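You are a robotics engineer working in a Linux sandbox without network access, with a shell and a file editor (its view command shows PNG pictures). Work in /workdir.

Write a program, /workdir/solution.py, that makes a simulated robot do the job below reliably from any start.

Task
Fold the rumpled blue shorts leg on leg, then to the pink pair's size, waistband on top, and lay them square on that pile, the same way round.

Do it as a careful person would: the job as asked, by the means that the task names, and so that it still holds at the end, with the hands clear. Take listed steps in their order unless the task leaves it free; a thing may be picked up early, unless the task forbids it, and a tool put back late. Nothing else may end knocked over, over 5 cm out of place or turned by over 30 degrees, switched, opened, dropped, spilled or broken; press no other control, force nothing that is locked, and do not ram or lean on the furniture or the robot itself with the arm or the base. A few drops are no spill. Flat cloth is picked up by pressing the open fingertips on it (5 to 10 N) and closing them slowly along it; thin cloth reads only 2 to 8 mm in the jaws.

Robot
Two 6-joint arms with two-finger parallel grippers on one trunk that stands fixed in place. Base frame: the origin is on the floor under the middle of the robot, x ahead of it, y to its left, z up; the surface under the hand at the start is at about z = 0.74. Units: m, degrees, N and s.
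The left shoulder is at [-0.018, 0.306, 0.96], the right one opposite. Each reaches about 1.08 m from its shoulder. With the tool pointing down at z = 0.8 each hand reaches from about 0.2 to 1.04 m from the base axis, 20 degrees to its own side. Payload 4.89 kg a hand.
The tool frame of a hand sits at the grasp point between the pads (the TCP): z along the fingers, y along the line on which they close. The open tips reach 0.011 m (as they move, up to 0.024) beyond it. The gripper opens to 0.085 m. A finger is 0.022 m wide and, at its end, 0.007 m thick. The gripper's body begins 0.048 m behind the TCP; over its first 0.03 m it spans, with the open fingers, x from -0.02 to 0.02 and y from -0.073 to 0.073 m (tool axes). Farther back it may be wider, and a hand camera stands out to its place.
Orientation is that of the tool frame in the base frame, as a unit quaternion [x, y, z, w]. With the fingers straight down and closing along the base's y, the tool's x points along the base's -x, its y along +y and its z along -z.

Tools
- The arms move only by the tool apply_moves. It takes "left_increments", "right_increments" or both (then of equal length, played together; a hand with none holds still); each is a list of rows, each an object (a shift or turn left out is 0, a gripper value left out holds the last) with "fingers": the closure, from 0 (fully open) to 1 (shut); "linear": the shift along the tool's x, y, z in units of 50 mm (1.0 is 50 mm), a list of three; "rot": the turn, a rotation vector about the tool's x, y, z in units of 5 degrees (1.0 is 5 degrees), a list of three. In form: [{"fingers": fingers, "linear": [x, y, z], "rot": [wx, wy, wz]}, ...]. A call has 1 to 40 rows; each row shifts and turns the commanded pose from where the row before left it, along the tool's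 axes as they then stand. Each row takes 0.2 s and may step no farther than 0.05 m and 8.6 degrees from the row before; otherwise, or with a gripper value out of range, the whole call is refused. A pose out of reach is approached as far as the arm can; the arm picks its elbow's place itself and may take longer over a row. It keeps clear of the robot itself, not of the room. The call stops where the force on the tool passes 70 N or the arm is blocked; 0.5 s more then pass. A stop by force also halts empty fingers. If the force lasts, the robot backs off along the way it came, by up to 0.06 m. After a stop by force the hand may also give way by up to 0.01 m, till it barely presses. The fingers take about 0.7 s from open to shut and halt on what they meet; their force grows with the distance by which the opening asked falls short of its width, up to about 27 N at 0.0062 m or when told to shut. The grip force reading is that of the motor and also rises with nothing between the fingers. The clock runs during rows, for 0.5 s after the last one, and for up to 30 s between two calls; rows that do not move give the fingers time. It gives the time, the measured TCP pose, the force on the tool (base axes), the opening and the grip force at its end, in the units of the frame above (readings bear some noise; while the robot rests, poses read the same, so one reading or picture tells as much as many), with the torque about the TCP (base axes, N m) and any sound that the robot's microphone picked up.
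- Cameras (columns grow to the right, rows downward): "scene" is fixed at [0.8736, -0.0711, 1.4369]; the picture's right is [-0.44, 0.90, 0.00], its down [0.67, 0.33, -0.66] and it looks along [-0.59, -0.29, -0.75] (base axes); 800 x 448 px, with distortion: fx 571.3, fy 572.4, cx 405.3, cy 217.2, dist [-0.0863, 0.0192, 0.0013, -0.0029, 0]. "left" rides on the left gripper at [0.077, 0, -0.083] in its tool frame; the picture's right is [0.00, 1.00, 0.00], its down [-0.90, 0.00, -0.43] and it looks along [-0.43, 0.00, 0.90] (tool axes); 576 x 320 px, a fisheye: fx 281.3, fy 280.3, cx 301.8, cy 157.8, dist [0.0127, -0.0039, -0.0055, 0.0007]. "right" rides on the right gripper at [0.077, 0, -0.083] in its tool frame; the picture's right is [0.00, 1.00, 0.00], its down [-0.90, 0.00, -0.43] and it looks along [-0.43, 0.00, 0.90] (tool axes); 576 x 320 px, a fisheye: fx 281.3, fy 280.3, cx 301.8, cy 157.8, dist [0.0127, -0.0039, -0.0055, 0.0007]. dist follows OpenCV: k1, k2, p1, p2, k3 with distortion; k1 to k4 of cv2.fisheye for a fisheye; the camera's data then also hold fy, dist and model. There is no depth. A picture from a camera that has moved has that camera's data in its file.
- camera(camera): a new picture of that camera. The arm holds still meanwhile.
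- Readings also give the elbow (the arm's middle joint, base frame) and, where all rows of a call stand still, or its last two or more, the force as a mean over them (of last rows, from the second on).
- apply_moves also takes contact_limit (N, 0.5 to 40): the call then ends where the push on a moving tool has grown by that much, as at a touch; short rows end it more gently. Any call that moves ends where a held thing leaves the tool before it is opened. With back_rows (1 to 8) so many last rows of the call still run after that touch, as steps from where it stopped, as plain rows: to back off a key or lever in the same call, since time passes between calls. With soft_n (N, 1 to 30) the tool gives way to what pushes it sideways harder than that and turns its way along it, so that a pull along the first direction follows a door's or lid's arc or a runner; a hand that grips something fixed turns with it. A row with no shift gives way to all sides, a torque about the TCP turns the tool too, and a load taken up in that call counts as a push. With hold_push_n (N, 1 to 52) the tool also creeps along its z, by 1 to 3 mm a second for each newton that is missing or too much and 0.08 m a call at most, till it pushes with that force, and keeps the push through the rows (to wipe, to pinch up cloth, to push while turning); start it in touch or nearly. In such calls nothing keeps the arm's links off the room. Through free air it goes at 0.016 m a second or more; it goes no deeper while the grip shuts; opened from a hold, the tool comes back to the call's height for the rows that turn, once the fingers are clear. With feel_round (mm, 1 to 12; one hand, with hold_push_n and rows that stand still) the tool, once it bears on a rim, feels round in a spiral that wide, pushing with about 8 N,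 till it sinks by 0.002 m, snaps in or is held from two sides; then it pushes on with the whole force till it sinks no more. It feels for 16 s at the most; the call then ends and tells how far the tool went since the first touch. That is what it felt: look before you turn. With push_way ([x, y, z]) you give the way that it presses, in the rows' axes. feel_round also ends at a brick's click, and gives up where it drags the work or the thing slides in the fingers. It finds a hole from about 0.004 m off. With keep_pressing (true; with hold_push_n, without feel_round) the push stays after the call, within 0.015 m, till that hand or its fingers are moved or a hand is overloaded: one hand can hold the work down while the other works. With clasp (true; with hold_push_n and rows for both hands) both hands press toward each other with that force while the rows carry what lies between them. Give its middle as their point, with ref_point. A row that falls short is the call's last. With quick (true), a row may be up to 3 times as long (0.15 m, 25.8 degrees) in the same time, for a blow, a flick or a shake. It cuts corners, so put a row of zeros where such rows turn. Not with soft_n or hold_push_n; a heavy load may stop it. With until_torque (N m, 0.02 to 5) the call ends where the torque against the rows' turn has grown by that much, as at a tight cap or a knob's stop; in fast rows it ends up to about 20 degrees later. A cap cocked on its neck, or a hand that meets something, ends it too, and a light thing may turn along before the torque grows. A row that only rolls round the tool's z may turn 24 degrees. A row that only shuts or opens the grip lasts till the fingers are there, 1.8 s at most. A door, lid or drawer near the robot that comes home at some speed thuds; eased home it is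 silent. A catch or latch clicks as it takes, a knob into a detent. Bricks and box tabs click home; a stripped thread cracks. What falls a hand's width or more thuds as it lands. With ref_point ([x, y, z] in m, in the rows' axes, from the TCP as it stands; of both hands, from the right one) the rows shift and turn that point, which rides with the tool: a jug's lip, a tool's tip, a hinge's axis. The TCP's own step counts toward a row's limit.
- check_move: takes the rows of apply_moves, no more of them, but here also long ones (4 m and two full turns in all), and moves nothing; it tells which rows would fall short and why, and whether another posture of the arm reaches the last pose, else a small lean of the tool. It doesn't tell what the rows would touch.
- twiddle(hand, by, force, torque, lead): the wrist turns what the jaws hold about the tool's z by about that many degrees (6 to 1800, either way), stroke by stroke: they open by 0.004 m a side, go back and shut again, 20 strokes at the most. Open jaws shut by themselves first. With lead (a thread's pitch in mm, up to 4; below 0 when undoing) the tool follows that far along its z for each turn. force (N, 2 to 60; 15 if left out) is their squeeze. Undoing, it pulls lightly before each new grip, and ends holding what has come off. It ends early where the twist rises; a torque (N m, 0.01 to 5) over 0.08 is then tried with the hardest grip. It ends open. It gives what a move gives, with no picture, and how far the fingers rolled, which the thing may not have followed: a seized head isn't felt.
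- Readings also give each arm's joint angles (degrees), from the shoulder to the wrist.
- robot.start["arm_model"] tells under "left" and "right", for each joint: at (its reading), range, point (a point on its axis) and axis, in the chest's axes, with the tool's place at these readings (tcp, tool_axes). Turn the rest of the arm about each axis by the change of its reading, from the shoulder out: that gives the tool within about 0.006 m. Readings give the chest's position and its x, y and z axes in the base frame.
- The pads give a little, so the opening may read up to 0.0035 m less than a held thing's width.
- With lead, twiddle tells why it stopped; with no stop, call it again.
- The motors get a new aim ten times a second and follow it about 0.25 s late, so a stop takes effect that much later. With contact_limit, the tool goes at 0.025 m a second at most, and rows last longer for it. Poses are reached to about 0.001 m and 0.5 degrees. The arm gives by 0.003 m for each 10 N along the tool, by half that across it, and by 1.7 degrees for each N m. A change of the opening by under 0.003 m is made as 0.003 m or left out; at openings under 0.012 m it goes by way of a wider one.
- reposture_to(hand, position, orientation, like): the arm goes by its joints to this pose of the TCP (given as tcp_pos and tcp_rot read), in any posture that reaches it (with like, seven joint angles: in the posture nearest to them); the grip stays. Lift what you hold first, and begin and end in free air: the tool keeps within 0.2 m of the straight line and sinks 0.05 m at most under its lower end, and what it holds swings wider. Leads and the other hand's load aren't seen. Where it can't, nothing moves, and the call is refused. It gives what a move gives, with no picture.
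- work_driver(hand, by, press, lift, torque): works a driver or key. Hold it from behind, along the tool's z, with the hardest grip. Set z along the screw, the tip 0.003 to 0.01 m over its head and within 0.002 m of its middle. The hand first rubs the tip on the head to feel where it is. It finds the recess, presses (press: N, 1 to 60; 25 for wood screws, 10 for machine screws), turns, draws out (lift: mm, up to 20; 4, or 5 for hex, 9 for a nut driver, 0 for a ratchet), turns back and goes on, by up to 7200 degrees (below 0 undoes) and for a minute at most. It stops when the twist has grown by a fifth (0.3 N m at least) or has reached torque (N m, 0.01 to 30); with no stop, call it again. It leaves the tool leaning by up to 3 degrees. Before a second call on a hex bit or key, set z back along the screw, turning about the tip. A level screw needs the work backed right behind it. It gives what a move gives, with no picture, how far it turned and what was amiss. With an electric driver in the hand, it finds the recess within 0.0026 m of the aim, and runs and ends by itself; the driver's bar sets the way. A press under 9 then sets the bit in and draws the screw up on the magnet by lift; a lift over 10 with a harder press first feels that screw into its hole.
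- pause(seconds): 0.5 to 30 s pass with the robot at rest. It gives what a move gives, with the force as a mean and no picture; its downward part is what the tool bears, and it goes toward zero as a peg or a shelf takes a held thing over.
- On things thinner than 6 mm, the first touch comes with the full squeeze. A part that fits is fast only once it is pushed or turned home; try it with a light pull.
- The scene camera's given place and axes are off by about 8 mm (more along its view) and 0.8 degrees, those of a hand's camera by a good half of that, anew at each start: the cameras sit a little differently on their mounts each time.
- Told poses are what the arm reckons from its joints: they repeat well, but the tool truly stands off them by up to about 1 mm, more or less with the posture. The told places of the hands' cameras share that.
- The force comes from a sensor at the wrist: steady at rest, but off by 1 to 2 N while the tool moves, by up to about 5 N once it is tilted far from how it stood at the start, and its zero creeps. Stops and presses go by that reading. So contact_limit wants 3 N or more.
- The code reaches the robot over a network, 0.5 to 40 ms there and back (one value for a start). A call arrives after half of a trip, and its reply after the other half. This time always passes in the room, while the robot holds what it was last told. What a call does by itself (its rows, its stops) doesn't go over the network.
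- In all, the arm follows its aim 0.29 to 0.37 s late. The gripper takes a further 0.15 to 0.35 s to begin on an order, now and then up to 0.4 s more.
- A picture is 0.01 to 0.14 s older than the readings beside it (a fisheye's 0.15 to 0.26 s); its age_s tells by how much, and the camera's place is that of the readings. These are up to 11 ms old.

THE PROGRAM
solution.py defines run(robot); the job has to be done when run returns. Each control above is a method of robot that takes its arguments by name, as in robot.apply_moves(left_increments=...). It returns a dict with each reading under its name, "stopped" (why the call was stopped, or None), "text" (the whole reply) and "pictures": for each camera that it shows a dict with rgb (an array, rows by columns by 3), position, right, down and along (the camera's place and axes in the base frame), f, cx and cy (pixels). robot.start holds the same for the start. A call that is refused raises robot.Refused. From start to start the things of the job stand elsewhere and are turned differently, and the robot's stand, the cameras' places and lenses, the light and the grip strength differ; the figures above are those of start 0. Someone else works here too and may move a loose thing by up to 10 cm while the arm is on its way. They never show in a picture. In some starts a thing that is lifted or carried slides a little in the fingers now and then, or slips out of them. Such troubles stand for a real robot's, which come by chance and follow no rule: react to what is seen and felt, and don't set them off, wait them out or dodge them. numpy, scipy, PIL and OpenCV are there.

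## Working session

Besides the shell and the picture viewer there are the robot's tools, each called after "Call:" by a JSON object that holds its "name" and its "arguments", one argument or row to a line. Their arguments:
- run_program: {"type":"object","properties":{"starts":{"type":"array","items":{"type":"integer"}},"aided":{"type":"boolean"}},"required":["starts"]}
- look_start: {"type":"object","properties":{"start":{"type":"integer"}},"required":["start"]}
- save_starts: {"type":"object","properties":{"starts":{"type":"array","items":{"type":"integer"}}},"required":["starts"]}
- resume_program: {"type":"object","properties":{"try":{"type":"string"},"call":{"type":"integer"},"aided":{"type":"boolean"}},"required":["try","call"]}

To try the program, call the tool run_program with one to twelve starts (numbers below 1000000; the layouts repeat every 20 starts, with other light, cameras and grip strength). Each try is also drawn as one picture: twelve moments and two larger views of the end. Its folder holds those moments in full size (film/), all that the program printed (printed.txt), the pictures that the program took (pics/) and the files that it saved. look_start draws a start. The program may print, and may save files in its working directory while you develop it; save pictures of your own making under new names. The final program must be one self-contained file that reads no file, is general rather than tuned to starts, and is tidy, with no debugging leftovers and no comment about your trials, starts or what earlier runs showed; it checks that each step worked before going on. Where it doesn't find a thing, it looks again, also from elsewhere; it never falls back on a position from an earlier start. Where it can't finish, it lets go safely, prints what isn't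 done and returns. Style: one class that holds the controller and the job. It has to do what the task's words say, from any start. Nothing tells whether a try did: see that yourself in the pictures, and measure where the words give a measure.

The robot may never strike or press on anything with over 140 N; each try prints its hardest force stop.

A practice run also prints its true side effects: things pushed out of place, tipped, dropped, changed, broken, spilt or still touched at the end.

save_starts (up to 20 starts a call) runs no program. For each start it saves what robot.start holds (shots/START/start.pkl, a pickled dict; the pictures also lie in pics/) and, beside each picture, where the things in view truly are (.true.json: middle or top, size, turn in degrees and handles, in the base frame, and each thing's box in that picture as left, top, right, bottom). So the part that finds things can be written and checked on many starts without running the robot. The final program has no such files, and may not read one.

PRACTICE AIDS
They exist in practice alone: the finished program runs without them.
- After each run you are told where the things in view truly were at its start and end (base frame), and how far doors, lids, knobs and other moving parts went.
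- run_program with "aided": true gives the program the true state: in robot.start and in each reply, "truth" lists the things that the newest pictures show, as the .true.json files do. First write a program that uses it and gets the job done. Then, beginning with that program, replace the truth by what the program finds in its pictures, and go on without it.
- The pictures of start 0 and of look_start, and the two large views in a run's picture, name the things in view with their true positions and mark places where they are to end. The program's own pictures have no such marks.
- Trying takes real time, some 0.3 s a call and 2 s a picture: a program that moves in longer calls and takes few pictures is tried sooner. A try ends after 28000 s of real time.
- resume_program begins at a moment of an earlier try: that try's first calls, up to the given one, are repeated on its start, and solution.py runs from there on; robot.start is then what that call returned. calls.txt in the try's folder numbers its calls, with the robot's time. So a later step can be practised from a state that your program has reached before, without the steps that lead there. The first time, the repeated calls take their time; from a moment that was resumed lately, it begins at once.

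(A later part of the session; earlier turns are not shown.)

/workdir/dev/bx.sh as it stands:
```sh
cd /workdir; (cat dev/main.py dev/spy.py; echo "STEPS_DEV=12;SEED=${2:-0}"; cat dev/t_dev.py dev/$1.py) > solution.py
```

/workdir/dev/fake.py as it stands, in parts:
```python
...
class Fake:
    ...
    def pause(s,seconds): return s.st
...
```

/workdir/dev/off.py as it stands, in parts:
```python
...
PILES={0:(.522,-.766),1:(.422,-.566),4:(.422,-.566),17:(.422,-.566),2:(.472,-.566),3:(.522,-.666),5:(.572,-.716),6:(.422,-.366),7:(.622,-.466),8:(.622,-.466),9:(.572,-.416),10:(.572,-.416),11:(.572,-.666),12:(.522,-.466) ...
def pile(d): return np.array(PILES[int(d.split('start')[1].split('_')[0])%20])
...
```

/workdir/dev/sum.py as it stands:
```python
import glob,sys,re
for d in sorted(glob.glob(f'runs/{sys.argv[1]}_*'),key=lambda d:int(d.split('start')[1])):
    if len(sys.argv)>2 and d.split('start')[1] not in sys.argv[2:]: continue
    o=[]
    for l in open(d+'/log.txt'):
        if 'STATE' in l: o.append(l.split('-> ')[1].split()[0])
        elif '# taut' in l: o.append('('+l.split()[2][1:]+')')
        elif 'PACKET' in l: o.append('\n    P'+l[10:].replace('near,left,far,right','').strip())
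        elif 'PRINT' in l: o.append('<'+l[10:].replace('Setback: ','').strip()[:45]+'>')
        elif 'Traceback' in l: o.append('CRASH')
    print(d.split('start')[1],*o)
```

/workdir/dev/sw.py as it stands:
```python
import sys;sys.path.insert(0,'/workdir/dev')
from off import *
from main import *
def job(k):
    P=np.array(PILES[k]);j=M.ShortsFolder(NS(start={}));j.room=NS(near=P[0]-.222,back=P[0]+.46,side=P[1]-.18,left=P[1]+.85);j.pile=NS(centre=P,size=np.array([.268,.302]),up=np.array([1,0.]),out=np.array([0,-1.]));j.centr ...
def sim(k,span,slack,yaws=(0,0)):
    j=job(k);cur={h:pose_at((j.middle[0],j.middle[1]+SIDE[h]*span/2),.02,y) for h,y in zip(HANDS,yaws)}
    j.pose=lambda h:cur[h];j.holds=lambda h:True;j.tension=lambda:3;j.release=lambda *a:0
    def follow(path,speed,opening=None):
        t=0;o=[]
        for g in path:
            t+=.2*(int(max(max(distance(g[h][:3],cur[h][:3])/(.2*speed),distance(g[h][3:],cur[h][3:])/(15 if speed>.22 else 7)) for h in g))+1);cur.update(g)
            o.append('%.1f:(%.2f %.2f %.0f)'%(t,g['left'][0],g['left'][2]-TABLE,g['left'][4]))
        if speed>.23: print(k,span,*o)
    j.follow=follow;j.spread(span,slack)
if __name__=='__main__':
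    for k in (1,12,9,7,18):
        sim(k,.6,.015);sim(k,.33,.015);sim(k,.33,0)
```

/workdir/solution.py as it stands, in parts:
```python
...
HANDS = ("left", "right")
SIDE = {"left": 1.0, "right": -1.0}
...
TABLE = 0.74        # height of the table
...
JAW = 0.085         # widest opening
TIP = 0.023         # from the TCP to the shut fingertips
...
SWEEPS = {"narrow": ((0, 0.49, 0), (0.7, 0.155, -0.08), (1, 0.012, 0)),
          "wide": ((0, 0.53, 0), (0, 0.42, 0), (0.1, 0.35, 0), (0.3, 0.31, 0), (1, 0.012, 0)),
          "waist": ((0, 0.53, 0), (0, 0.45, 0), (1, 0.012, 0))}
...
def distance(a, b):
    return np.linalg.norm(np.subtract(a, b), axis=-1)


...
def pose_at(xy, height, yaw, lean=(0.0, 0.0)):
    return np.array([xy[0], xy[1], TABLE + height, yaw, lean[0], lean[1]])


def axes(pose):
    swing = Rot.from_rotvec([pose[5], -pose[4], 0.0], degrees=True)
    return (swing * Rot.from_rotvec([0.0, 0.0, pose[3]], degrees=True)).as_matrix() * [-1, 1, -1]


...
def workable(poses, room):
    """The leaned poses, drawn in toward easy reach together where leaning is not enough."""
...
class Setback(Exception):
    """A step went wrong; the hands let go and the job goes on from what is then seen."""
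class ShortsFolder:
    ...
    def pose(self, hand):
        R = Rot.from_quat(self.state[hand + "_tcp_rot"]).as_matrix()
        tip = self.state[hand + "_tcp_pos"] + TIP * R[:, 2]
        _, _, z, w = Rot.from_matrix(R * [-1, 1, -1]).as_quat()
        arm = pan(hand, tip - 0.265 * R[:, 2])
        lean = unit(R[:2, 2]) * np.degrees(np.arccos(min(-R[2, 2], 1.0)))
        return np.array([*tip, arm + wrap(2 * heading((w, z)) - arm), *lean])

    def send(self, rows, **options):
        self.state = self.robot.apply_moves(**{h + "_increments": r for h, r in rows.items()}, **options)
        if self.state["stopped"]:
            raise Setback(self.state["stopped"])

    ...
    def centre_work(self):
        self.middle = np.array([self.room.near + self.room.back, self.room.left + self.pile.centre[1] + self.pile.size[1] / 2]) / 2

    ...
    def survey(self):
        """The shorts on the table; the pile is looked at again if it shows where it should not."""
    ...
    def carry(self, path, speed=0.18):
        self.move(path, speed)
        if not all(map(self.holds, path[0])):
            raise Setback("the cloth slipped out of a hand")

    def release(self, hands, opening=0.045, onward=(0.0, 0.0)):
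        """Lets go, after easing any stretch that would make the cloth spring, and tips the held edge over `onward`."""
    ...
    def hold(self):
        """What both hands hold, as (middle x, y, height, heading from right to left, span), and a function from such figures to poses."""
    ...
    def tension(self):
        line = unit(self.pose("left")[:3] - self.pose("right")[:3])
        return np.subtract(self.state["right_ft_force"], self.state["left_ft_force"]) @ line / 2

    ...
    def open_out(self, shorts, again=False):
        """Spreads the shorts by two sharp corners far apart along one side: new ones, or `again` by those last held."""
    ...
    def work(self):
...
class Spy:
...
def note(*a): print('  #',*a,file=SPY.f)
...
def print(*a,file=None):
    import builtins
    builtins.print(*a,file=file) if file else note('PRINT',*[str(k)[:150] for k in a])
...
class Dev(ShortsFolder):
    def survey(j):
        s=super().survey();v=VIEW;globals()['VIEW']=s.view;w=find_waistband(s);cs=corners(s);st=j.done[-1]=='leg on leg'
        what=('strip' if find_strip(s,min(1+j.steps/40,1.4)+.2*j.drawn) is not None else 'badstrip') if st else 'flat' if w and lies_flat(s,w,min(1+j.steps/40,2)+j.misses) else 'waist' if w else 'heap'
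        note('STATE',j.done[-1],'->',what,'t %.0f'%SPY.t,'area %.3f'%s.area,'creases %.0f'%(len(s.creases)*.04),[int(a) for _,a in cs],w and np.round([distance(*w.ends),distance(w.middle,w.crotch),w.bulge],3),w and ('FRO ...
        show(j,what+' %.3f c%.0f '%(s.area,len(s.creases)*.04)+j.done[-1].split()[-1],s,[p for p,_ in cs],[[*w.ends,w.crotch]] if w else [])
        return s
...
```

```bash
cd /workdir && python3 dev/sw.py; cat dev/off.py; cat dev/spy.py; cat dev/fake.py; python3 dev/sum.py 037; python3 dev/sum.py 039
```

```text
1 0.6 0.2:(0.56 0.53 0) 0.4:(0.65 0.53 0) 0.6:(0.75 0.53 11) 1.0:(0.84 0.53 24) 1.2:(0.84 0.47 19) 1.4:(0.84 0.42 18) 1.8:(0.79 0.35 0) 2.0:(0.74 0.33 0) 2.2:(0.69 0.31 0) 2.4:(0.63 0.25 0) 2.6:(0.56 0.19 0) 2.8:(0.49 0.13 0) 3.0:(0.42 0.07 0) 3.2:(0.35 0.01 0)
1 0.33 0.2:(0.54 0.52 0) 0.4:(0.61 0.51 0) 0.6:(0.69 0.51 1) 0.8:(0.77 0.50 10) 1.0:(0.84 0.49 19) 1.4:(0.78 0.43 5) 1.6:(0.72 0.38 0) 1.8:(0.66 0.32 0) 2.0:(0.60 0.27 0) 2.2:(0.54 0.21 0) 2.4:(0.48 0.16 0) 2.6:(0.42 0.11 0) 2.8:(0.37 0.06 0) 3.0:(0.32 0.01 0)
1 0.33 0.2:(0.56 0.53 0) 0.4:(0.65 0.53 2) 0.6:(0.75 0.53 13) 0.8:(0.84 0.53 26) 1.0:(0.84 0.45 18) 1.4:(0.78 0.40 2) 1.6:(0.71 0.34 0) 1.8:(0.65 0.29 0) 2.0:(0.58 0.23 0) 2.2:(0.52 0.18 0) 2.4:(0.45 0.12 0) 2.6:(0.39 0.07 0) 2.8:(0.32 0.01 0)
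12 0.6 0.2:(0.56 0.53 0) 0.4:(0.66 0.53 0) 0.6:(0.75 0.53 8) 0.8:(0.85 0.53 21) 1.0:(0.94 0.53 36) 1.2:(0.94 0.47 29) 1.4:(0.94 0.42 24) 1.8:(0.89 0.35 8) 2.0:(0.83 0.33 0) 2.2:(0.78 0.31 0) 2.4:(0.72 0.26 0) 2.6:(0.66 0.21 0) 2.8:(0.59 0.16 0) 3.0:(0.53 0.11 0) 3.2:(0.47 0.06 0) 3.4:(0.41 0.01 0)
12 0.33 0.2:(0.56 0.52 0) 0.4:(0.65 0.51 0) 0.6:(0.73 0.51 5) 0.8:(0.82 0.50 16) 1.0:(0.91 0.49 28) 1.4:(0.84 0.43 13) 1.6:(0.78 0.38 0) 1.8:(0.71 0.32 0) 2.0:(0.65 0.27 0) 2.2:(0.58 0.21 0) 2.4:(0.52 0.16 0) 2.6:(0.46 0.11 0) 2.8:(0.41 0.06 0) 3.0:(0.35 0.01 0)
12 0.33 0.2:(0.56 0.53 0) 0.4:(0.65 0.53 0) 0.6:(0.73 0.53 7) 0.8:(0.82 0.53 19) 1.0:(0.91 0.53 32) 1.2:(0.91 0.45 23) 1.6:(0.84 0.40 6) 1.8:(0.77 0.34 0) 2.0:(0.70 0.29 0) 2.2:(0.63 0.23 0) 2.4:(0.56 0.18 0) 2.6:(0.49 0.12 0) 2.8:(0.42 0.07 0) 3.0:(0.35 0.01 0)
9 0.6 0.2:(0.61 0.53 0) 0.4:(0.71 0.53 0) 0.6:(0.80 0.53 13) 0.8:(0.90 0.53 27) 1.2:(0.99 0.53 43) 1.4:(0.99 0.47 37) 1.6:(0.99 0.42 31) 2.0:(0.94 0.35 15) 2.2:(0.88 0.33 4) 2.4:(0.83 0.31 0) 2.6:(0.77 0.26 0) 2.8:(0.71 0.21 0) 3.0:(0.64 0.16 0) 3.2:(0.58 0.11 0) 3.4:(0.52 0.06 0) 3.6:(0.46 0.01 0)
9 0.33 0.2:(0.61 0.52 0) 0.4:(0.70 0.51 0) 0.6:(0.78 0.51 10) 0.8:(0.87 0.50 22) 1.0:(0.96 0.49 35) 1.4:(0.89 0.43 19) 1.8:(0.83 0.38 3) 2.0:(0.76 0.32 0) 2.2:(0.70 0.27 0) 2.4:(0.63 0.21 0) 2.6:(0.57 0.16 0) 2.8:(0.51 0.11 0) 3.0:(0.46 0.06 0) 3.2:(0.40 0.01 0)
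9 0.33 0.2:(0.61 0.53 0) 0.4:(0.70 0.53 0) 0.6:(0.78 0.53 12) 0.8:(0.87 0.53 24) 1.2:(0.96 0.53 38) 1.4:(0.96 0.45 29) 1.8:(0.89 0.40 12) 2.2:(0.82 0.34 0) 2.4:(0.75 0.29 0) 2.6:(0.68 0.23 0) 2.8:(0.61 0.18 0) 3.0:(0.54 0.12 0) 3.2:(0.47 0.07 0) 3.4:(0.40 0.01 0)
7 0.6 0.2:(0.66 0.53 0) 0.4:(0.75 0.53 8) 0.6:(0.85 0.53 21) 0.8:(0.94 0.53 35) 1.2:(1.03 0.53 53) 1.4:(1.03 0.47 46) 1.6:(1.03 0.42 40) 2.0:(0.98 0.35 23) 2.2:(0.93 0.33 12) 2.4:(0.87 0.31 2) 2.6:(0.81 0.26 0) 2.8:(0.75 0.21 0) 3.0:(0.69 0.16 0) 3.2:(0.63 0.11 0) 3.4:(0.57 0.06 0) 3.6:(0.51 0.01 0)
7 0.33 0.2:(0.66 0.52 0) 0.4:(0.75 0.51 7) 0.6:(0.83 0.51 18) 0.8:(0.92 0.50 31) 1.2:(1.01 0.49 46) 1.6:(0.94 0.43 28) 2.0:(0.88 0.38 13) 2.2:(0.81 0.32 0) 2.4:(0.75 0.27 0) 2.6:(0.68 0.21 0) 2.8:(0.62 0.16 0) 3.0:(0.56 0.11 0) 3.2:(0.51 0.06 0) 3.4:(0.45 0.01 0)
7 0.33 0.2:(0.66 0.53 0) 0.4:(0.75 0.53 8) 0.6:(0.83 0.53 20) 0.8:(0.92 0.53 34) 1.2:(1.01 0.53 50) 1.4:(1.01 0.45 40) 1.8:(0.94 0.40 22) 2.2:(0.87 0.34 6) 2.4:(0.80 0.29 0) 2.6:(0.73 0.23 0) 2.8:(0.66 0.18 0) 3.0:(0.59 0.12 0) 3.2:(0.52 0.07 0) 3.4:(0.45 0.01 0)
18 0.6 0.2:(0.76 0.53 9) 0.4:(0.85 0.53 21) 0.6:(0.94 0.53 35) 1.0:(1.03 0.53 53) 1.2:(1.03 0.47 46) 1.4:(1.03 0.42 40) 1.8:(0.98 0.35 24) 2.0:(0.93 0.33 14) 2.2:(0.88 0.31 3) 2.4:(0.81 0.25 0) 2.6:(0.75 0.19 0) 2.8:(0.68 0.13 0) 3.0:(0.61 0.07 0) 3.2:(0.54 0.01 0)
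18 0.33 0.2:(0.76 0.52 10) 0.4:(0.85 0.51 21) 0.6:(0.94 0.50 34) 1.0:(1.03 0.49 50) 1.4:(0.97 0.43 33) 1.8:(0.92 0.38 19) 2.2:(0.86 0.32 6) 2.4:(0.80 0.27 0) 2.6:(0.74 0.21 0) 2.8:(0.69 0.16 0) 3.0:(0.64 0.11 0) 3.2:(0.59 0.06 0) 3.4:(0.54 0.01 0)
18 0.33 0.2:(0.76 0.53 10) 0.4:(0.85 0.53 23) 0.6:(0.94 0.53 36) 1.0:(1.03 0.53 54) 1.2:(1.03 0.45 45) 1.6:(0.96 0.39 25) 2.0:(0.89 0.32 8) 2.2:(0.82 0.26 0) 2.4:(0.75 0.20 0) 2.6:(0.68 0.14 0) 2.8:(0.61 0.07 0) 3.0:(0.54 0.01 0)
"""offline: load run pictures as main.py picture objects"""
import sys,json,glob,re,ast,cv2,numpy as np
sys.path.insert(0,'/workdir/dev')
import main as M
from types import SimpleNamespace as NS
from scipy.spatial.transform import Rotation as Rot
def mounts(d):
    for l in open(d+'/log.txt'):
        if l.startswith("  # {'left'"): return {h:np.array(v)/1000 for h,v in ast.literal_eval(l[4:]).items()}
    return {h:np.zeros(7) for h in M.HANDS}
def load(f):
    p=NS(**json.load(open(f[:-4]+'.json')));p.rgb=cv2.imread(f)[:,:,::-1].copy()
    m=mounts(f.split('/pics')[0])['left' if 'left' in f else 'right']
    told=np.column_stack([p.right,p.down,p.along])
    C=np.array([[0,-.9,-.43],[1,0,0],[0,-.43,.9]]);C/=np.linalg.norm(C,axis=0)
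    R=told@C.T;tip=np.array(p.position)-R@M.CAMERA
    _,_,z,w=Rot.from_matrix(R*[-1,1,-1]).as_quat()
    pose=np.array([*tip,2*M.heading((w,z)),*M.unit(R[:2,2])*np.degrees(np.arccos(min(-R[2,2],1)))])
    p.axes=told;p.position=np.array(p.position);p.free=M.past_fingers(p,pose)
    return M.trued(p,np.r_[m,0][:7])
def pics(d): return [f for f in sorted(glob.glob(d+'/pics/*.png')) if 'scene' not in f and '/000_' not in f]
def crop(a,c,r):
    i=((np.array(c)-M.GRID[0,0])/M.CELL).round().astype(int);n=int(r/M.CELL)
    a=np.pad(a,[(300,300),(300,300)]+[(0,0)]*(a.ndim-2))
    return a[i[0]+300-n:i[0]+300+n,i[1]+300-n:i[1]+300+n][::-1,::-1]
PILES={0:(.522,-.766),1:(.422,-.566),4:(.422,-.566),17:(.422,-.566),2:(.472,-.566),3:(.522,-.666),5:(.572,-.716),6:(.422,-.366),7:(.622,-.466),8:(.622,-.466),9:(.572,-.416),10:(.572,-.416),11:(.572,-.666),12:(.522,-.466),15:(.522,-.466),13:(.472,-.416),14:(.422,-.616),16:(.422,-.666),18:(.722,-.466),19:(.472,-.666)}
def pile(d): return np.array(PILES[int(d.split('start')[1].split('_')[0])%20])
def surveys(d):
    """(call number, tag, files) for each shown view"""
    P=pics(d);calls=[int(l[1:l.index(']')]) for l in open(d+'/log.txt') if '] camera' in l and 'scene' not in l]
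    F=dict(zip(calls,P))
    for f in sorted(glob.glob(d+'/v*.png')):
        n=int(f.split('/v')[-1][:3]);yield n,f.split('_')[-1][:-4],[F[k] for k in (n-1,n) if k in F]
def truths(d):
    T={};n=0
    for l in open(d+'/log.txt'):
        if l.startswith('['): n=int(re.match(r'\[(\d+)',l)[1])
        if l.startswith('    T'):
            m=re.match(r'    T (\[\[.*?\]\]) (\[.*?\]) (\S+) top (\S+)',l);T[n]=(np.array(eval(m[1])+[eval(m[2])]),float(m[4]))
    return T

# ======== development only
import time as _t, traceback as _tb
class Spy:
    def __init__(s,robot):
        s.r=robot;s.start=robot.start;s.Refused=robot.Refused;s.n=0;s.t0=_t.time();s.f=open('log.txt','w',buffering=1);s.truth=None;s.things={};s.t=0
        s.tr(robot.start);global SPY;SPY=s
    def tr(s,st):
        for o in st.get('truth') or []:
            s.things[o['name']]=o
            if o['name']=='blue shorts':
                s.truth=o;print('    T',o.get('own_corners'),o.get('neck'),o.get('lies_open'),'top',o.get('top_z'),o.get('corners'),file=s.f)
    def __getattr__(s,name):
        def call(**k):
            st=getattr(s.r,name)(**k);s.n+=1;s.t=st.get('time',s.t)
            o={a:(len(b) if a.endswith('ments') else b) for a,b in k.items() if b is not False}
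            o=' '.join(f"{a.replace('_increments','')}={b}" for a,b in o.items())
            extra=[l[:200] for l in st['text'].split('\n') if any(w in l for w in('reach','stopped','sound','short','slip','clear','heard','meet')) and not l.startswith('tru')]
            if name=='camera': print(f'[{s.n}] camera {o}',file=s.f)
            else: print(f"[{s.n} t={s.t:.0f} r={_t.time()-s.t0:.0f}] {o}",*[f"| {h[0]} {np.round(st[h+'_tcp_pos'],3).tolist()} F{st[h+'_ft_force']} w{st[h+'_grip_width']*1000:.1f} g{st[h+'_grip_force']:.0f}" for h in HANDS if h+'_increments' in k],*['!!'+e for e in extra],file=s.f)
            s.tr(st);return st
        return call
def note(*a): print('  #',*a,file=SPY.f)
_tv=top_view
def top_view(p,h):
    global VIEW;VIEW=_tv(p,h);return VIEW
def show(job,tag,shape=None,pts=(),lines=(),box=None):
    v=VIEW;im=np.clip(v.rgb*(170/max(np.percentile(v.rgb[...,1][v.seen],85),1)),0,255).astype(np.uint8)[::-1,::-1,::-1].copy()
    H,W=im.shape[:2];px=lambda p:(int(round(W-1-(p[1]-GRID[0,0,1])/CELL)),int(round(H-1-(p[0]-GRID[0,0,0])/CELL)))
    if shape:
        for p in shape.outline[::4]: im[px(p)[::-1]]=(255,255,255)
    for l in lines: cv2.polylines(im,[np.array([px(p) for p in l])],True,(0,255,255),1)
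    t=SPY.truth
    if t and 'own_corners' in t:
        for n,p in zip(['H','H','W','W','n'],t['own_corners']+[t['neck']]): cv2.circle(im,px(p),2,(0,0,255),-1);cv2.putText(im,n,px(p),0,.4,(0,0,255),1)
    for p in pts: cv2.circle(im,px(p),4,(0,255,0),1)
    c,r=box or (job.middle,.37);a,b=px(c+r);n=int(2*r/CELL)
    im=np.pad(im,((200,200),(200,200),(0,0)))[b+200:b+200+n,a+200:a+200+n].copy()
    cv2.putText(im,f'{SPY.n} {tag}',(3,n-5),0,.45,(0,255,255),1)
    cv2.imwrite(f'v{SPY.n:03d}_{tag.split()[0]}.png',im)
STARTS= [(0.5545, -0.0814), (0.5577, 0.0542), (0.5438, 0.1358), (0.56, 0.0202), (0.5437, 0.1365), (0.4737, 0.0186), (0.5667, 0.3462), (0.537, 0.1614), (0.6899, 0.2535), (0.6615, 0.2617), (0.5109, 0.2304), (0.5601, 0.0247), (0.5593, 0.254), (0.649, 0.2517), (0.5972, 0.0573), (0.6639, 0.2889), (0.4735, -0.0262), (0.5506, 0.105), (0.5186, 0.2129), (0.5595, -0.0428)]
"""dry run: kinematic fake robot to catch exceptions"""
import sys,pickle,json,os;sys.path.insert(0,'/workdir');sys.path.insert(0,'/workdir/dev');os.makedirs('/tmp/fk',exist_ok=True);os.chdir('/tmp/fk')
import numpy as np,solution as S,cv2
from off import PILES
from scipy.spatial.transform import Rotation as Rot
HEAP=[(.33,-.12),(.3,.06),(.1,.15),(.08,.08),(0,0),(.1,-.07)]
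FLAT=[(0,-.185),(.29,-.28),(.47,-.29),(.47,-.05),(.29,0),(.47,.05),(.47,.29),(.29,.28),(0,.185)]
OPEN=[(.45-x,y) for x,y in FLAT]
STRIP=np.array([(0,0),(-.29,0),(-.45,-.04),(-.46,-.285),(-.29,-.275),(0,-.185)])@np.array([[.94,-.34],[.34,.94]])+[.58,-.12]
PACK=np.array([(.135,.155),(-.135,.155),(-.135,-.12),(.07,-.145),(.07,-.05),(.135,-.03)])
class Fake:
    class Refused(Exception): pass
    def __init__(s,i):
        s.start=pickle.load(open(f'/workdir/shots/{i}/start.pkl','rb'));s.st=dict(s.start);s.st['text']='';s.st['stopped']=None
        s.P=np.array(PILES[i]);s.Q=s.P.copy();s.start['truth']=[dict(name='folded pink shorts',centre=[*s.P,0]),dict(name='blue shorts',own_corners=[[.5,0,.74]]*4,neck=[.5,0,.74],top_z=.8)]
        s.M=np.array([max(s.P[0]-.15,.32),s.P[1]+.5]);s.k=0;s.held=False
    def pause(s,seconds): return s.st
    def apply_moves(s,**k):
        for h in S.HANDS:
            p=np.array(s.st[h+'_tcp_pos']);R=Rot.from_quat(s.st[h+'_tcp_rot']);p0=p
            for r in k.get(h+'_increments',[]):
                m=3 if k.get('quick') else 1
                assert np.linalg.norm(r.get('linear',0))<=m and np.linalg.norm(r.get('rot',0))<=1.72*m
                p=p+R.apply(r.get('linear',[0,0,0]))*.05;R=R*Rot.from_rotvec(np.array(r.get('rot',[0,0,0]))*5,degrees=True)
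                if 'fingers' in r: assert 0<=r['fingers']<=1;s.st[h+'_grip_width']=max(.085*(1-r["fingers"]),.006)
            if k.get('hold_push_n',0)>12: s.Q=s.Q+(p-p0)[:2]
            s.st[h+'_tcp_pos']=p.tolist();s.st[h+'_tcp_rot']=R.as_quat().tolist();s.st[h+'_grip_force']=20;s.st[h+'_ft_force']=[0,0,5*(p[2]<.78)]
        held=any(s.st[h+'_grip_width']<.01 for h in S.HANDS);s.k+=s.held and not held;s.held=held
        s.st['time']+=.5+.2*max(len(k.get(h+'_increments',[])) for h in S.HANDS)
        return s.st
    def camera(s,camera):
        if camera=='scene': return s.st
        p=np.array(s.st[camera+'_tcp_pos']);R=Rot.from_quat(s.st[camera+'_tcp_rot']).as_matrix()
        pic=dict(s.start['pictures'][camera],position=p+R@[.077,0,-.083],right=R[:,1],down=R@[-.9,0,-.43],along=R@[-.43,0,.9])
        q=S.SimpleNamespace(**pic,axes=np.column_stack([pic['right'],pic['down'],pic['along']]));im=np.full((320,576,3),150,np.uint8)
        def poly(P,z,c):
            P=np.array(P);P=np.concatenate([np.linspace(a,b,20) for a,b in zip(P,np.roll(P,-1,0))])
            cv2.fillPoly(im,[S.project(q,np.c_[P,[z]*len(P)])[0].round().astype(np.int32)],c)
        poly(s.P+[(-.21,-.19),(.48,-.19),(.48,.87),(-.21,.87)],.74,(200,165,120));poly(s.Q+PACK,.77,(180,125,145))
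        if s.k<4: poly(s.M+[HEAP,OPEN,FLAT,STRIP][s.k],.745,(70,110,160))
        else: poly(s.Q+PACK,.78,(70,110,160))
        return dict(s.st,pictures={camera:dict(pic,rgb=im)})
for i in sys.argv[1:]:
    S.run(Fake(int(i)));print(i,*[l[:200] for l in open('log.txt') if not l.startswith('[')])
60 heap (.322) waist (.326) waist (.308) waist (.659) waist (.324) flat strip badstrip heap <a pinch caught too little cloth> heap heap (.396) heap (.331) heap (.615) heap (.625) waist (.293) waist (.605) heap (.603) heap heap (.595) heap (.615) waist (.325) flat strip badstrip heap heap (.530) heap (.642) <Not done: the blue shorts do not lie neatly f>
61 heap (.318) waist (.300) waist (.567) waist (.306) waist (.303) waist (.659) waist (.310) waist (.303) flat strip 
    P0.77  [ 2.  0.  6. 12.] size [0.274 0.314] apart 0.0043 creases 25 t 418.9 <Done: the blue shorts lie neatly folded on th>
62 heap (.322) waist (.338) flat strip 
    P0.40  [ 6.  0. -2.  8.] size [0.274 0.312] apart 0.0047 creases 26 t 179.7 <Done: the blue shorts lie neatly folded on th>
63 heap (.313) waist (.323) waist (.312) flat strip strip 
    P0.47  [ 4. -2.  2.  8.] size [0.276 0.308] apart 0.0050 creases 19 t 232.1 
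    P0.60  [ 6. -8.  4. 12.] size [0.28  0.306] apart 0.0072 creases 17 t 245.1 <Done: the blue shorts lie neatly folded on th>
65 heap (.311) waist (.331) waist (.308) flat strip badstrip heap heap (.546) heap <a hand fell short of its goal> heap <a hand fell short of its goal> <While letting go: stopped in row 3 (left hand> heap (.507) heap (.524) waist (.310) waist (.314) flat strip badstrip heap heap (.466) heap (.592) waist (.314) flat badstrip heap <stopped in row 22 (left hand): the held thing> heap heap (.418) heap (.509) <Not done: the blue shorts do not lie neatly f>
66 heap (.323) waist (.331) flat strip 
    P0.50  [ 4.  0. -2. 14.] size [0.272 0.318] apart 0.0049 creases 34 t 179.4 <Done: the blue shorts lie neatly folded on th>
67 heap (.317) waist (.287) waist (.656) waist (.341) flat strip 
    P0.52  [ 4. -0.  2.  2.] size [0.274 0.304] apart 0.0026 creases 46 t 264.4 <Done: the blue shorts lie neatly folded on th>
69 heap (.316) waist (.283) waist (.625) waist (.330) flat strip 
    P0.55  [4. 4. 4. 2.] size [0.276 0.31 ] apart 0.0045 creases 40 t 263.7 <Done: the blue shorts lie neatly folded on th>
71 heap (.318) waist (.297) waist (.582) waist (.329) flat strip strip 
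    P1.00  [-0. -0. 18. -2.] size [0.286 0.302] apart 0.0054 creases 43 t 277.2 heap (.475) heap (.587) heap (.646) waist (.326) flat strip strip 
    P0.61  [ 6. -0.  2.  8.] size [0.278 0.308] apart 0.0070 creases 29 t 572.8 
    P0.74  [ 4. -5.  2. 13.] size [0.276 0.308] apart 0.0089 creases 32 t 586.1 <Done: the blue shorts lie neatly folded on th>
72 heap (.307) waist (.325) waist (.317) flat strip 
    P0.60  [ 2. -8.  4. 14.] size [0.274 0.308] apart 0.0072 creases 29 t 203.0 <Done: the blue shorts lie neatly folded on th>
78 heap (.316) waist (.278) waist (.547) waist (.275) heap (.539) waist (.262) waist (.526) waist (.274) heap heap (.530) heap (.531) waist (.267) waist (.518) waist (.273) heap (.520) waist (.276) heap heap (.537) heap (.527) heap (.610) heap (.576) heap heap (.579) heap (.443) heap (.478) heap (.203) heap heap (.403) heap (.411) <Not done: the blue shorts do not lie neatly f>
98 heap (.309) heap (.470) heap (.544) waist (.271) waist (.575) waist (.272) waist <stopped in row 16 (left hand): the held thing> heap (.535) waist (.259) heap (.472) heap (.384) waist (.300) waist (.601) heap (.580) heap heap (.587) heap (.578) heap (.580) heap (.579) heap heap (.602) heap (.582) heap (.557) heap (.538) heap heap (.583) heap (.555) heap (.588) heap (.582) <Not done: the blue shorts do not lie neatly f>
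80 <var B> heap (.312) waist (.336) flat strip strip 
    P0.56  [8. 6. 8. 6.] size [0.286 0.312] apart 0.0047 creases 26 t 212.1 
    P0.57  [ 9. -2.  7. 14.] size [0.286 0.312] apart 0.0060 creases 32 t 227.2 <Done: the blue shorts lie neatly folded on th>
85 <var B> heap (.302) waist (.314) waist (.320) waist (.608) waist (.318) waist (.529) heap (.566) waist (.319) waist <stopped in row 22 (left hand): the held thing> heap heap (.518) <Not done: the blue shorts do not lie neatly f>
125 <var B> heap (.311) waist (.326) flat strip strip 
    P0.48  [-2. -0.  8.  2.] size [0.276 0.306] apart 0.0041 creases 27 t 204.4 
    P0.43  [ 4. -2.  4.  6.] size [0.278 0.308] apart 0.0041 creases 29 t 219.2 <Done: the blue shorts lie neatly folded on th>
138 <var A> heap (.318) heap (.490) heap (.608) waist (.273) heap (.570) waist (.286) waist (.456) waist (.541) heap heap (.444) heap <a pinch caught too little cloth> <Not done: the blue shorts do not lie neatly f>
158 <var B> heap (.313) heap (.451) heap (.580) heap (.413) heap heap (.462) heap (.443) heap (.634) waist (.310) waist (.308) waist (.608) <Not done: the blue shorts do not lie neatly f>
178 <var C> heap (.311) heap (.473) heap (.602) waist (.303) waist (.304) waist (.629) waist (.319) waist (.518) waist (.322) heap heap (.473) <Not done: the blue shorts do not lie neatly f>
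198 <var B> heap (.314) heap (.501) heap (.565) heap (.536) waist (.331) flat strip badstrip heap heap (.526) <Not done: the blue shorts do not lie neatly f>
218 <var C> heap (.319) waist (.301) waist (.558) waist (.305) waist (.573) waist (.287) waist (.546) waist (.293) heap <stopped in row 22 (right hand): the held thin> heap heap (.522) <Not done: the blue shorts do not lie neatly f>
238 <var B> heap (.315) heap (.481) heap (.610) heap (.619) heap heap (.480) heap (.424) heap (.483) waist (.292) waist (.527) waist (.294) <Not done: the blue shorts do not lie neatly f>
258 <var C> heap (.308) heap (.437) heap (.613) heap (.520) heap <stopped in row 18 (left hand): the held thing> heap heap (.412) waist (.294) waist (.562) heap heap (.544) <Not done: the blue shorts do not lie neatly f>
338 <var A> heap (.316) heap (.451) heap (.597) heap (.260) heap <stopped in row 20 (right hand): the held thin> heap heap (.356) heap (.449) heap (.647) heap heap (.226) <Not done: the blue shorts do not lie neatly f>
398 <var A> heap (.312) heap (.451) heap (.589) heap (.252) heap <a pinch caught too little cloth> heap heap (.509) <the blue shorts are not in sight> <the blue shorts are not in sight> <the blue shorts are not in sight> <the blue shorts are not in sight> <Not done: the blue shorts do not lie neatly f>
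```

```bash
cd /workdir && cat > dev/x5.py <<'EOF'
MOST_STEPS=7
SW={"narrow": ((0, 0.49, 0), (.058,.462,-.007),(.117,.434,-.013), (0.7, 0.155, -0.08), (1, 0.012, 0)),
    "wide": ((0, 0.53, 0), (0, 0.42, 0), (.05,.385,0), (0.1, 0.35, 0), (0.3, 0.31, 0), (1, 0.012, 0)),
    "waist": ((0, 0.53, 0), (0, 0.45, 0), (.0625,.423,0),(.125,.395,0), (1, 0.012, 0))}
SWF={"narrow": ((0, 0.5, 0), (0,.43,-.007),(.117,.37,-.013), (0.7, 0.135, -0.08), (1, 0.012, 0)),
    "wide": ((0, 0.48, 0), (0, 0.39, 0), (0.1, 0.31, 0), (1, 0.012, 0)),
    "waist": ((0, 0.52, 0), (0, 0.43, 0), (.1,.36,0), (1, 0.012, 0))}
class Exp(Dev):
    def follow(self, path, speed, opening=None):
        step, turn = 0.2 * speed, 25.0 if speed>.45 else 15.0 if speed > 0.22 else 7.0
        at = {h: self.pose(h) for h in path[0]}
        rows = {h: [] for h in at}
        for goal in path:
            count = int(max(max(distance(goal[h][:3], at[h][:3]) / step, distance(goal[h][3:], at[h][3:]) / turn) for h in at)) + 1
            for h in at:
                line = np.linspace(at[h], goal[h], count + 1)
                for a, b in zip(line, line[1:]):
                    A, B = axes(a), axes(b)
                    shift = b[:3] - a[:3] - TIP * (B[:, 2] - A[:, 2])
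                    rows[h].append({"linear": (A.T @ shift / 0.05).tolist(),
                                    "rot": (Rot.from_matrix(A.T @ B).as_rotvec(degrees=True) / 5).tolist(),
                                    **({} if opening is None else {"fingers": 1 - opening / JAW})})
            at = goal
        for i in range(0, max(map(len, rows.values())), 40):
            self.send({h: r[i:i + 40] for h, r in rows.items()}, quick=speed > 0.22)
        if any(distance(self.pose(h)[:3], at[h][:3]) > 0.025 for h in at):
            raise Setback("a hand fell short of its goal")
    def spread(self, widest, slack):
        V=VAR if self.pile.centre[0]>.68 else 'E'
        start, poses = self.hold()
        def level(x, height, span):
            y = np.clip(0.0, self.middle[1] - 0.045, self.middle[1] + 0.03) if slack else self.middle[1] - 0.015
            return np.array([x, min(y, self.room.left - 0.165 - span / 2), height, 90, span])
        x, span = max(self.room.near + 0.17, 0.46), start[4] - 0.005
        if V=='E': x=min(x,.59)
        self.carry([poses(*start + (level(x, 0.53, span) - start) * [t, t, rise, t, 1])
                    for t, rise in ((0.05, 0.2), (0.25, 0.45), (0.5, 0.7), (0.75, 0.9), (1, 1))], 0.22)
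        while span < widest and self.tension() < 2.2:
            span += 0.025 if slack and self.tension() < 1.0 else 0.007
            self.carry([poses(*level(x, 0.53, span))])
        taut = span - 0.0008 * self.tension()
        span = min(taut - slack, 0.6)
        narrowing = max(span - 2 * (self.room.left - self.middle[1] - 0.125), 0)
        kind = "waist" if not slack else "wide" if taut > 0.45 else "narrow"
        end = max(self.room.near + 0.105, 0.35) if kind == "wide" else max(self.room.near + 0.05, 0.32)
        end = min(end, max(self.room.near + 0.04, 0.52))
        far = min(workable(poses(*level(end + 0.56, 0.5, span)), self.room)["left"][0], 1.03)
        path=[poses(*level(far + (end - far) * t, height, span - narrowing * t * t) + [0, aside, 0, 0, 0])
                    for t, height, aside in (SWF if V=='F' else SW if V=='E' else SWEEPS)[kind]]
        if V=='D' and kind=='wide':
            self.carry(path[:1],.48);self.state=self.robot.pause(seconds=.5);path=path[1:]
        self.carry(path, .62 if V=='F' else 0.48)
        self.release(HANDS);note('taut %.3f'%taut,kind)
        return taut
    def fold_legs(j,s,w):
        if j.pile.centre[0]>.68: j.open_out(s)
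        else: super().fold_legs(s,w)
def run(robot):
    global JOB,VAR
    VAR='DEF'[int(round(robot.start['left_tcp_pos'][0]*1e4))%3]
    robot=Spy(robot);JOB=Exp(robot);print('var',VAR)
    try:
        JOB.work()
        if JOB.done[-1].startswith(('opened','laid')): JOB.survey()
    except Exception: note(_tb.format_exc())
    note('DONE',JOB.done,'t',robot.t)
EOF
sh dev/bx.sh x5 && python3 dev/fake.py 6 18 | tail -30 | cut -c1-200
cat > /tmp/sw2.py <<'EOF'
import sys;sys.path.insert(0,'/workdir/dev');sys.path.insert(0,'/workdir')
from off import PILES,NS
import solution as S
from solution import *
S.note=lambda *a:0
import builtins
def sim(k,span,slack,yaws=(0,0)):
    P=np.array(PILES[k]);j=S.Exp(NS(start={},pause=lambda seconds:0));j.room=NS(near=P[0]-.222,back=P[0]+.46,side=P[1]-.18,left=P[1]+.85);j.pile=NS(centre=P,size=np.array([.268,.302]),up=np.array([1,0.]),out=np.array([0,-1.]));j.centre_work()
    cur={h:pose_at((j.middle[0],j.middle[1]+SIDE[h]*span/2),.02,y) for h,y in zip(HANDS,yaws)}
    j.pose=lambda h:cur[h];j.holds=lambda h:True;j.tension=lambda:3;j.release=lambda *a:0
    def follow(path,speed,opening=None):
        t=0;o=[]
        for g in path:
            t+=.2*(int(max(max(distance(g[h][:3],cur[h][:3])/(.2*speed),distance(g[h][3:],cur[h][3:])/(25 if speed>.22 else 7)) for h in g))+1);cur.update(g)
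            o.append('%.1f:(%.2f %.2f %.0f)'%(t,g['left'][0],g['left'][2]-TABLE,g['left'][4]))
        if speed>.23: builtins.print(S.VAR,k,span,*o)
    j.follow=follow;j.spread(span,slack)
for v,k in (('E',7),('D',18),('E',18),('F',18)):
    S.VAR=v;sim(k,.6,.015);sim(k,.33,.015);sim(k,.33,0)
EOF
python3 /tmp/sw2.py
```

```text
   # {'left': [-1.7, -2.6, -0.0, 1.8, -1.4, -0.1, 2.9], 'right': [2.0, -0.7, 1.1, -0.5, 1.0, -1.5, 5.6]}
   # STATE found -> heap t 9 area 0.051 creases 0 [99, 76, 130, 89] None None
   # taut 0.672 wide
   # STATE opened by the hems -> waist t 40 area 0.227 creases 0 [101, 110, 118, 91, 114, 111] [0.368 0.299 0.002] BACK
   # taut 0.368 waist
   # STATE laid flat -> flat t 67 area 0.227 creases 0 [116, 100, 117, 118, 90, 115] [0.368 0.296 0.002] BACK
   # STATE leg on leg -> strip t 92 area 0.108 creases 0 [88, 108, 103, 116] None None
   # seen pile [ 0.422 -0.361] [0.272 0.302] -0.0
   # PACKET 0.61 near,left,far,right [-2. -2. -2. -2.] size [0.268 0.298] apart 0.0013 creases 0 t 120.60000000000001
   # PRINT Done: the blue shorts lie neatly folded on the pile.
   # DONE ['sought', 'found', 'opened by the hems', 'laid flat', 'leg on leg', 'on the pile', 'neat'] t 120.60000000000001

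18     T [[0.5, 0, 0.74], [0.5, 0, 0.74], [0.5, 0, 0.74], [0.5, 0, 0.74]] [0.5, 0, 0.74] None top 0.8 None
   # PRINT var F
   # seen pile [ 0.722 -0.46 ] [0.272 0.3  ] -0.0
   # pile [ 0.722 -0.46 ] [0.272 0.3  ] -0.0 room [-0.21   0.468 -0.175  0.856]
   # {'left': [-1.9, 7.4, 3.1, -4.1, -1.3, -1.0, 4.3], 'right': [0.1, 1.7, 1.4, -1.7, -0.1, -2.2, 7.1]}
   # STATE found -> heap t 10 area 0.051 creases 0 [90, 84, 133, 92] None None
   # taut 0.672 wide
   # STATE opened by the hems -> waist t 39 area 0.227 creases 0 [113, 112, 97, 110, 112, 99] [0.368 0.298 0.002] BACK
   # taut 0.369 waist
   # STATE laid flat -> flat t 65 area 0.227 creases 0 [115, 99, 113, 120, 100, 116] [0.37  0.299 0.002] BACK
   # taut 0.663 wide
   # STATE opened by the hems -> heap t 86 area 0.109 creases 0 [95, 116, 101, 116] None None
   # taut 0.677 wide
   # STATE opened by the hems -> heap t 117 area 0.076 creases 0 [99, 92, 121, 99, 101] None None
   # STATE shaken out -> heap t 150 area 0.076 creases 0 [99, 92, 121, 99, 101] None None
   # PRINT Not done: the blue shorts do not lie neatly folded on the pile; they were last shaken out
   # DONE ['sought', 'found', 'opened by the hems', 'laid flat', 'opened by the hems', 'opened by the hems', 'shaken out', 'shaken out'] t 174.60000000000008

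E 7 0.6 0.2:(0.66 0.53 0) 0.4:(0.75 0.53 8) 0.6:(0.85 0.53 21) 0.8:(0.94 0.53 35) 1.0:(1.03 0.53 53) 1.2:(1.03 0.47 46) 1.4:(1.03 0.42 40) 1.6:(1.00 0.39 31) 1.8:(0.98 0.35 23) 2.0:(0.93 0.33 12) 2.2:(0.87 0.31 2) 2.4:(0.81 0.26 0) 2.6:(0.75 0.21 0) 2.8:(0.69 0.16 0) 3.0:(0.63 0.11 0) 3.2:(0.57 0.06 0) 3.4:(0.51 0.01 0)
E 7 0.33 0.2:(0.66 0.52 0) 0.4:(0.75 0.51 7) 0.6:(0.83 0.51 18) 0.8:(0.92 0.50 31) 1.0:(1.01 0.49 46) 1.2:(0.98 0.46 37) 1.4:(0.94 0.43 28) 1.6:(0.88 0.38 13) 1.8:(0.81 0.32 0) 2.0:(0.75 0.27 0) 2.2:(0.68 0.21 0) 2.4:(0.62 0.16 0) 2.6:(0.56 0.11 0) 2.8:(0.51 0.06 0) 3.0:(0.45 0.01 0)
E 7 0.33 0.2:(0.66 0.53 0) 0.4:(0.75 0.53 8) 0.6:(0.83 0.53 20) 0.8:(0.92 0.53 34) 1.0:(1.01 0.53 50) 1.2:(1.01 0.45 40) 1.4:(0.97 0.42 31) 1.6:(0.94 0.40 22) 1.8:(0.87 0.34 6) 2.0:(0.80 0.29 0) 2.2:(0.73 0.23 0) 2.4:(0.66 0.18 0) 2.6:(0.59 0.12 0) 2.8:(0.52 0.07 0) 3.0:(0.45 0.01 0)
D 18 0.6 0.2:(0.76 0.53 9) 0.4:(0.85 0.53 21) 0.6:(0.94 0.53 35) 0.8:(1.03 0.53 53)
D 18 0.6 0.2:(1.03 0.47 46) 0.4:(1.03 0.42 40) 0.6:(0.98 0.35 24) 0.8:(0.93 0.33 14) 1.0:(0.88 0.31 3) 1.2:(0.81 0.25 0) 1.4:(0.75 0.19 0) 1.6:(0.68 0.13 0) 1.8:(0.61 0.07 0) 2.0:(0.54 0.01 0)
D 18 0.33 0.2:(0.76 0.52 10) 0.4:(0.85 0.51 21) 0.6:(0.94 0.50 34) 0.8:(1.03 0.49 50) 1.0:(0.97 0.43 33) 1.2:(0.92 0.38 19) 1.4:(0.86 0.32 6) 1.6:(0.80 0.27 0) 1.8:(0.74 0.21 0) 2.0:(0.69 0.16 0) 2.2:(0.64 0.11 0) 2.4:(0.59 0.06 0) 2.6:(0.54 0.01 0)
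D 18 0.33 0.2:(0.76 0.53 10) 0.4:(0.85 0.53 23) 0.6:(0.94 0.53 36) 0.8:(1.03 0.53 54) 1.0:(1.03 0.45 45) 1.2:(0.96 0.39 25) 1.4:(0.89 0.32 8) 1.6:(0.82 0.26 0) 1.8:(0.75 0.20 0) 2.0:(0.68 0.14 0) 2.2:(0.61 0.07 0) 2.4:(0.54 0.01 0)
E 18 0.6 0.2:(0.68 0.53 0) 0.4:(0.77 0.53 9) 0.6:(0.85 0.53 22) 0.8:(0.94 0.53 36) 1.0:(1.03 0.53 53) 1.2:(1.03 0.47 46) 1.4:(1.03 0.42 40) 1.6:(1.01 0.39 32) 1.8:(0.98 0.35 24) 2.0:(0.93 0.33 14) 2.2:(0.88 0.31 3) 2.4:(0.81 0.25 0) 2.6:(0.75 0.19 0) 2.8:(0.68 0.13 0) 3.0:(0.61 0.07 0) 3.2:(0.54 0.01 0)
E 18 0.33 0.2:(0.68 0.52 0) 0.4:(0.77 0.51 10) 0.6:(0.85 0.51 21) 0.8:(0.94 0.50 34) 1.0:(1.03 0.49 50) 1.2:(1.00 0.46 41) 1.4:(0.97 0.43 33) 1.6:(0.92 0.38 19) 1.8:(0.86 0.32 6) 2.0:(0.80 0.27 0) 2.2:(0.74 0.21 0) 2.4:(0.69 0.16 0) 2.6:(0.64 0.11 0) 2.8:(0.59 0.06 0) 3.0:(0.54 0.01 0)
E 18 0.33 0.2:(0.68 0.53 0) 0.4:(0.77 0.53 11) 0.6:(0.85 0.53 23) 0.8:(0.94 0.53 37) 1.0:(1.03 0.53 54) 1.2:(1.03 0.45 45) 1.4:(1.00 0.42 36) 1.6:(0.97 0.40 27) 1.8:(0.90 0.33 9) 2.0:(0.83 0.27 0) 2.2:(0.75 0.20 0) 2.4:(0.68 0.14 0) 2.6:(0.61 0.08 0) 2.8:(0.54 0.01 0)
F 18 0.6 0.2:(0.79 0.51 11) 0.4:(0.91 0.50 27) 0.6:(1.03 0.48 46) 0.8:(1.03 0.39 37) 1.0:(0.98 0.31 21) 1.2:(0.89 0.25 0) 1.4:(0.80 0.19 0) 1.6:(0.72 0.13 0) 1.8:(0.63 0.07 0) 2.0:(0.54 0.01 0)
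F 18 0.33 0.2:(0.79 0.52 14) 0.4:(0.91 0.51 30) 0.6:(1.03 0.50 52) 0.8:(1.03 0.43 44) 1.0:(0.97 0.37 27) 1.2:(0.90 0.31 11) 1.4:(0.83 0.25 0) 1.6:(0.76 0.19 0) 1.8:(0.69 0.14 0) 2.0:(0.61 0.07 0) 2.2:(0.54 0.01 0)
F 18 0.33 0.2:(0.79 0.53 14) 0.4:(0.91 0.52 31) 0.6:(1.03 0.52 53) 0.8:(1.03 0.43 43) 1.0:(0.98 0.36 26) 1.2:(0.89 0.29 5) 1.4:(0.80 0.22 0) 1.6:(0.72 0.15 0) 1.8:(0.63 0.08 0) 2.0:(0.54 0.01 0)
```

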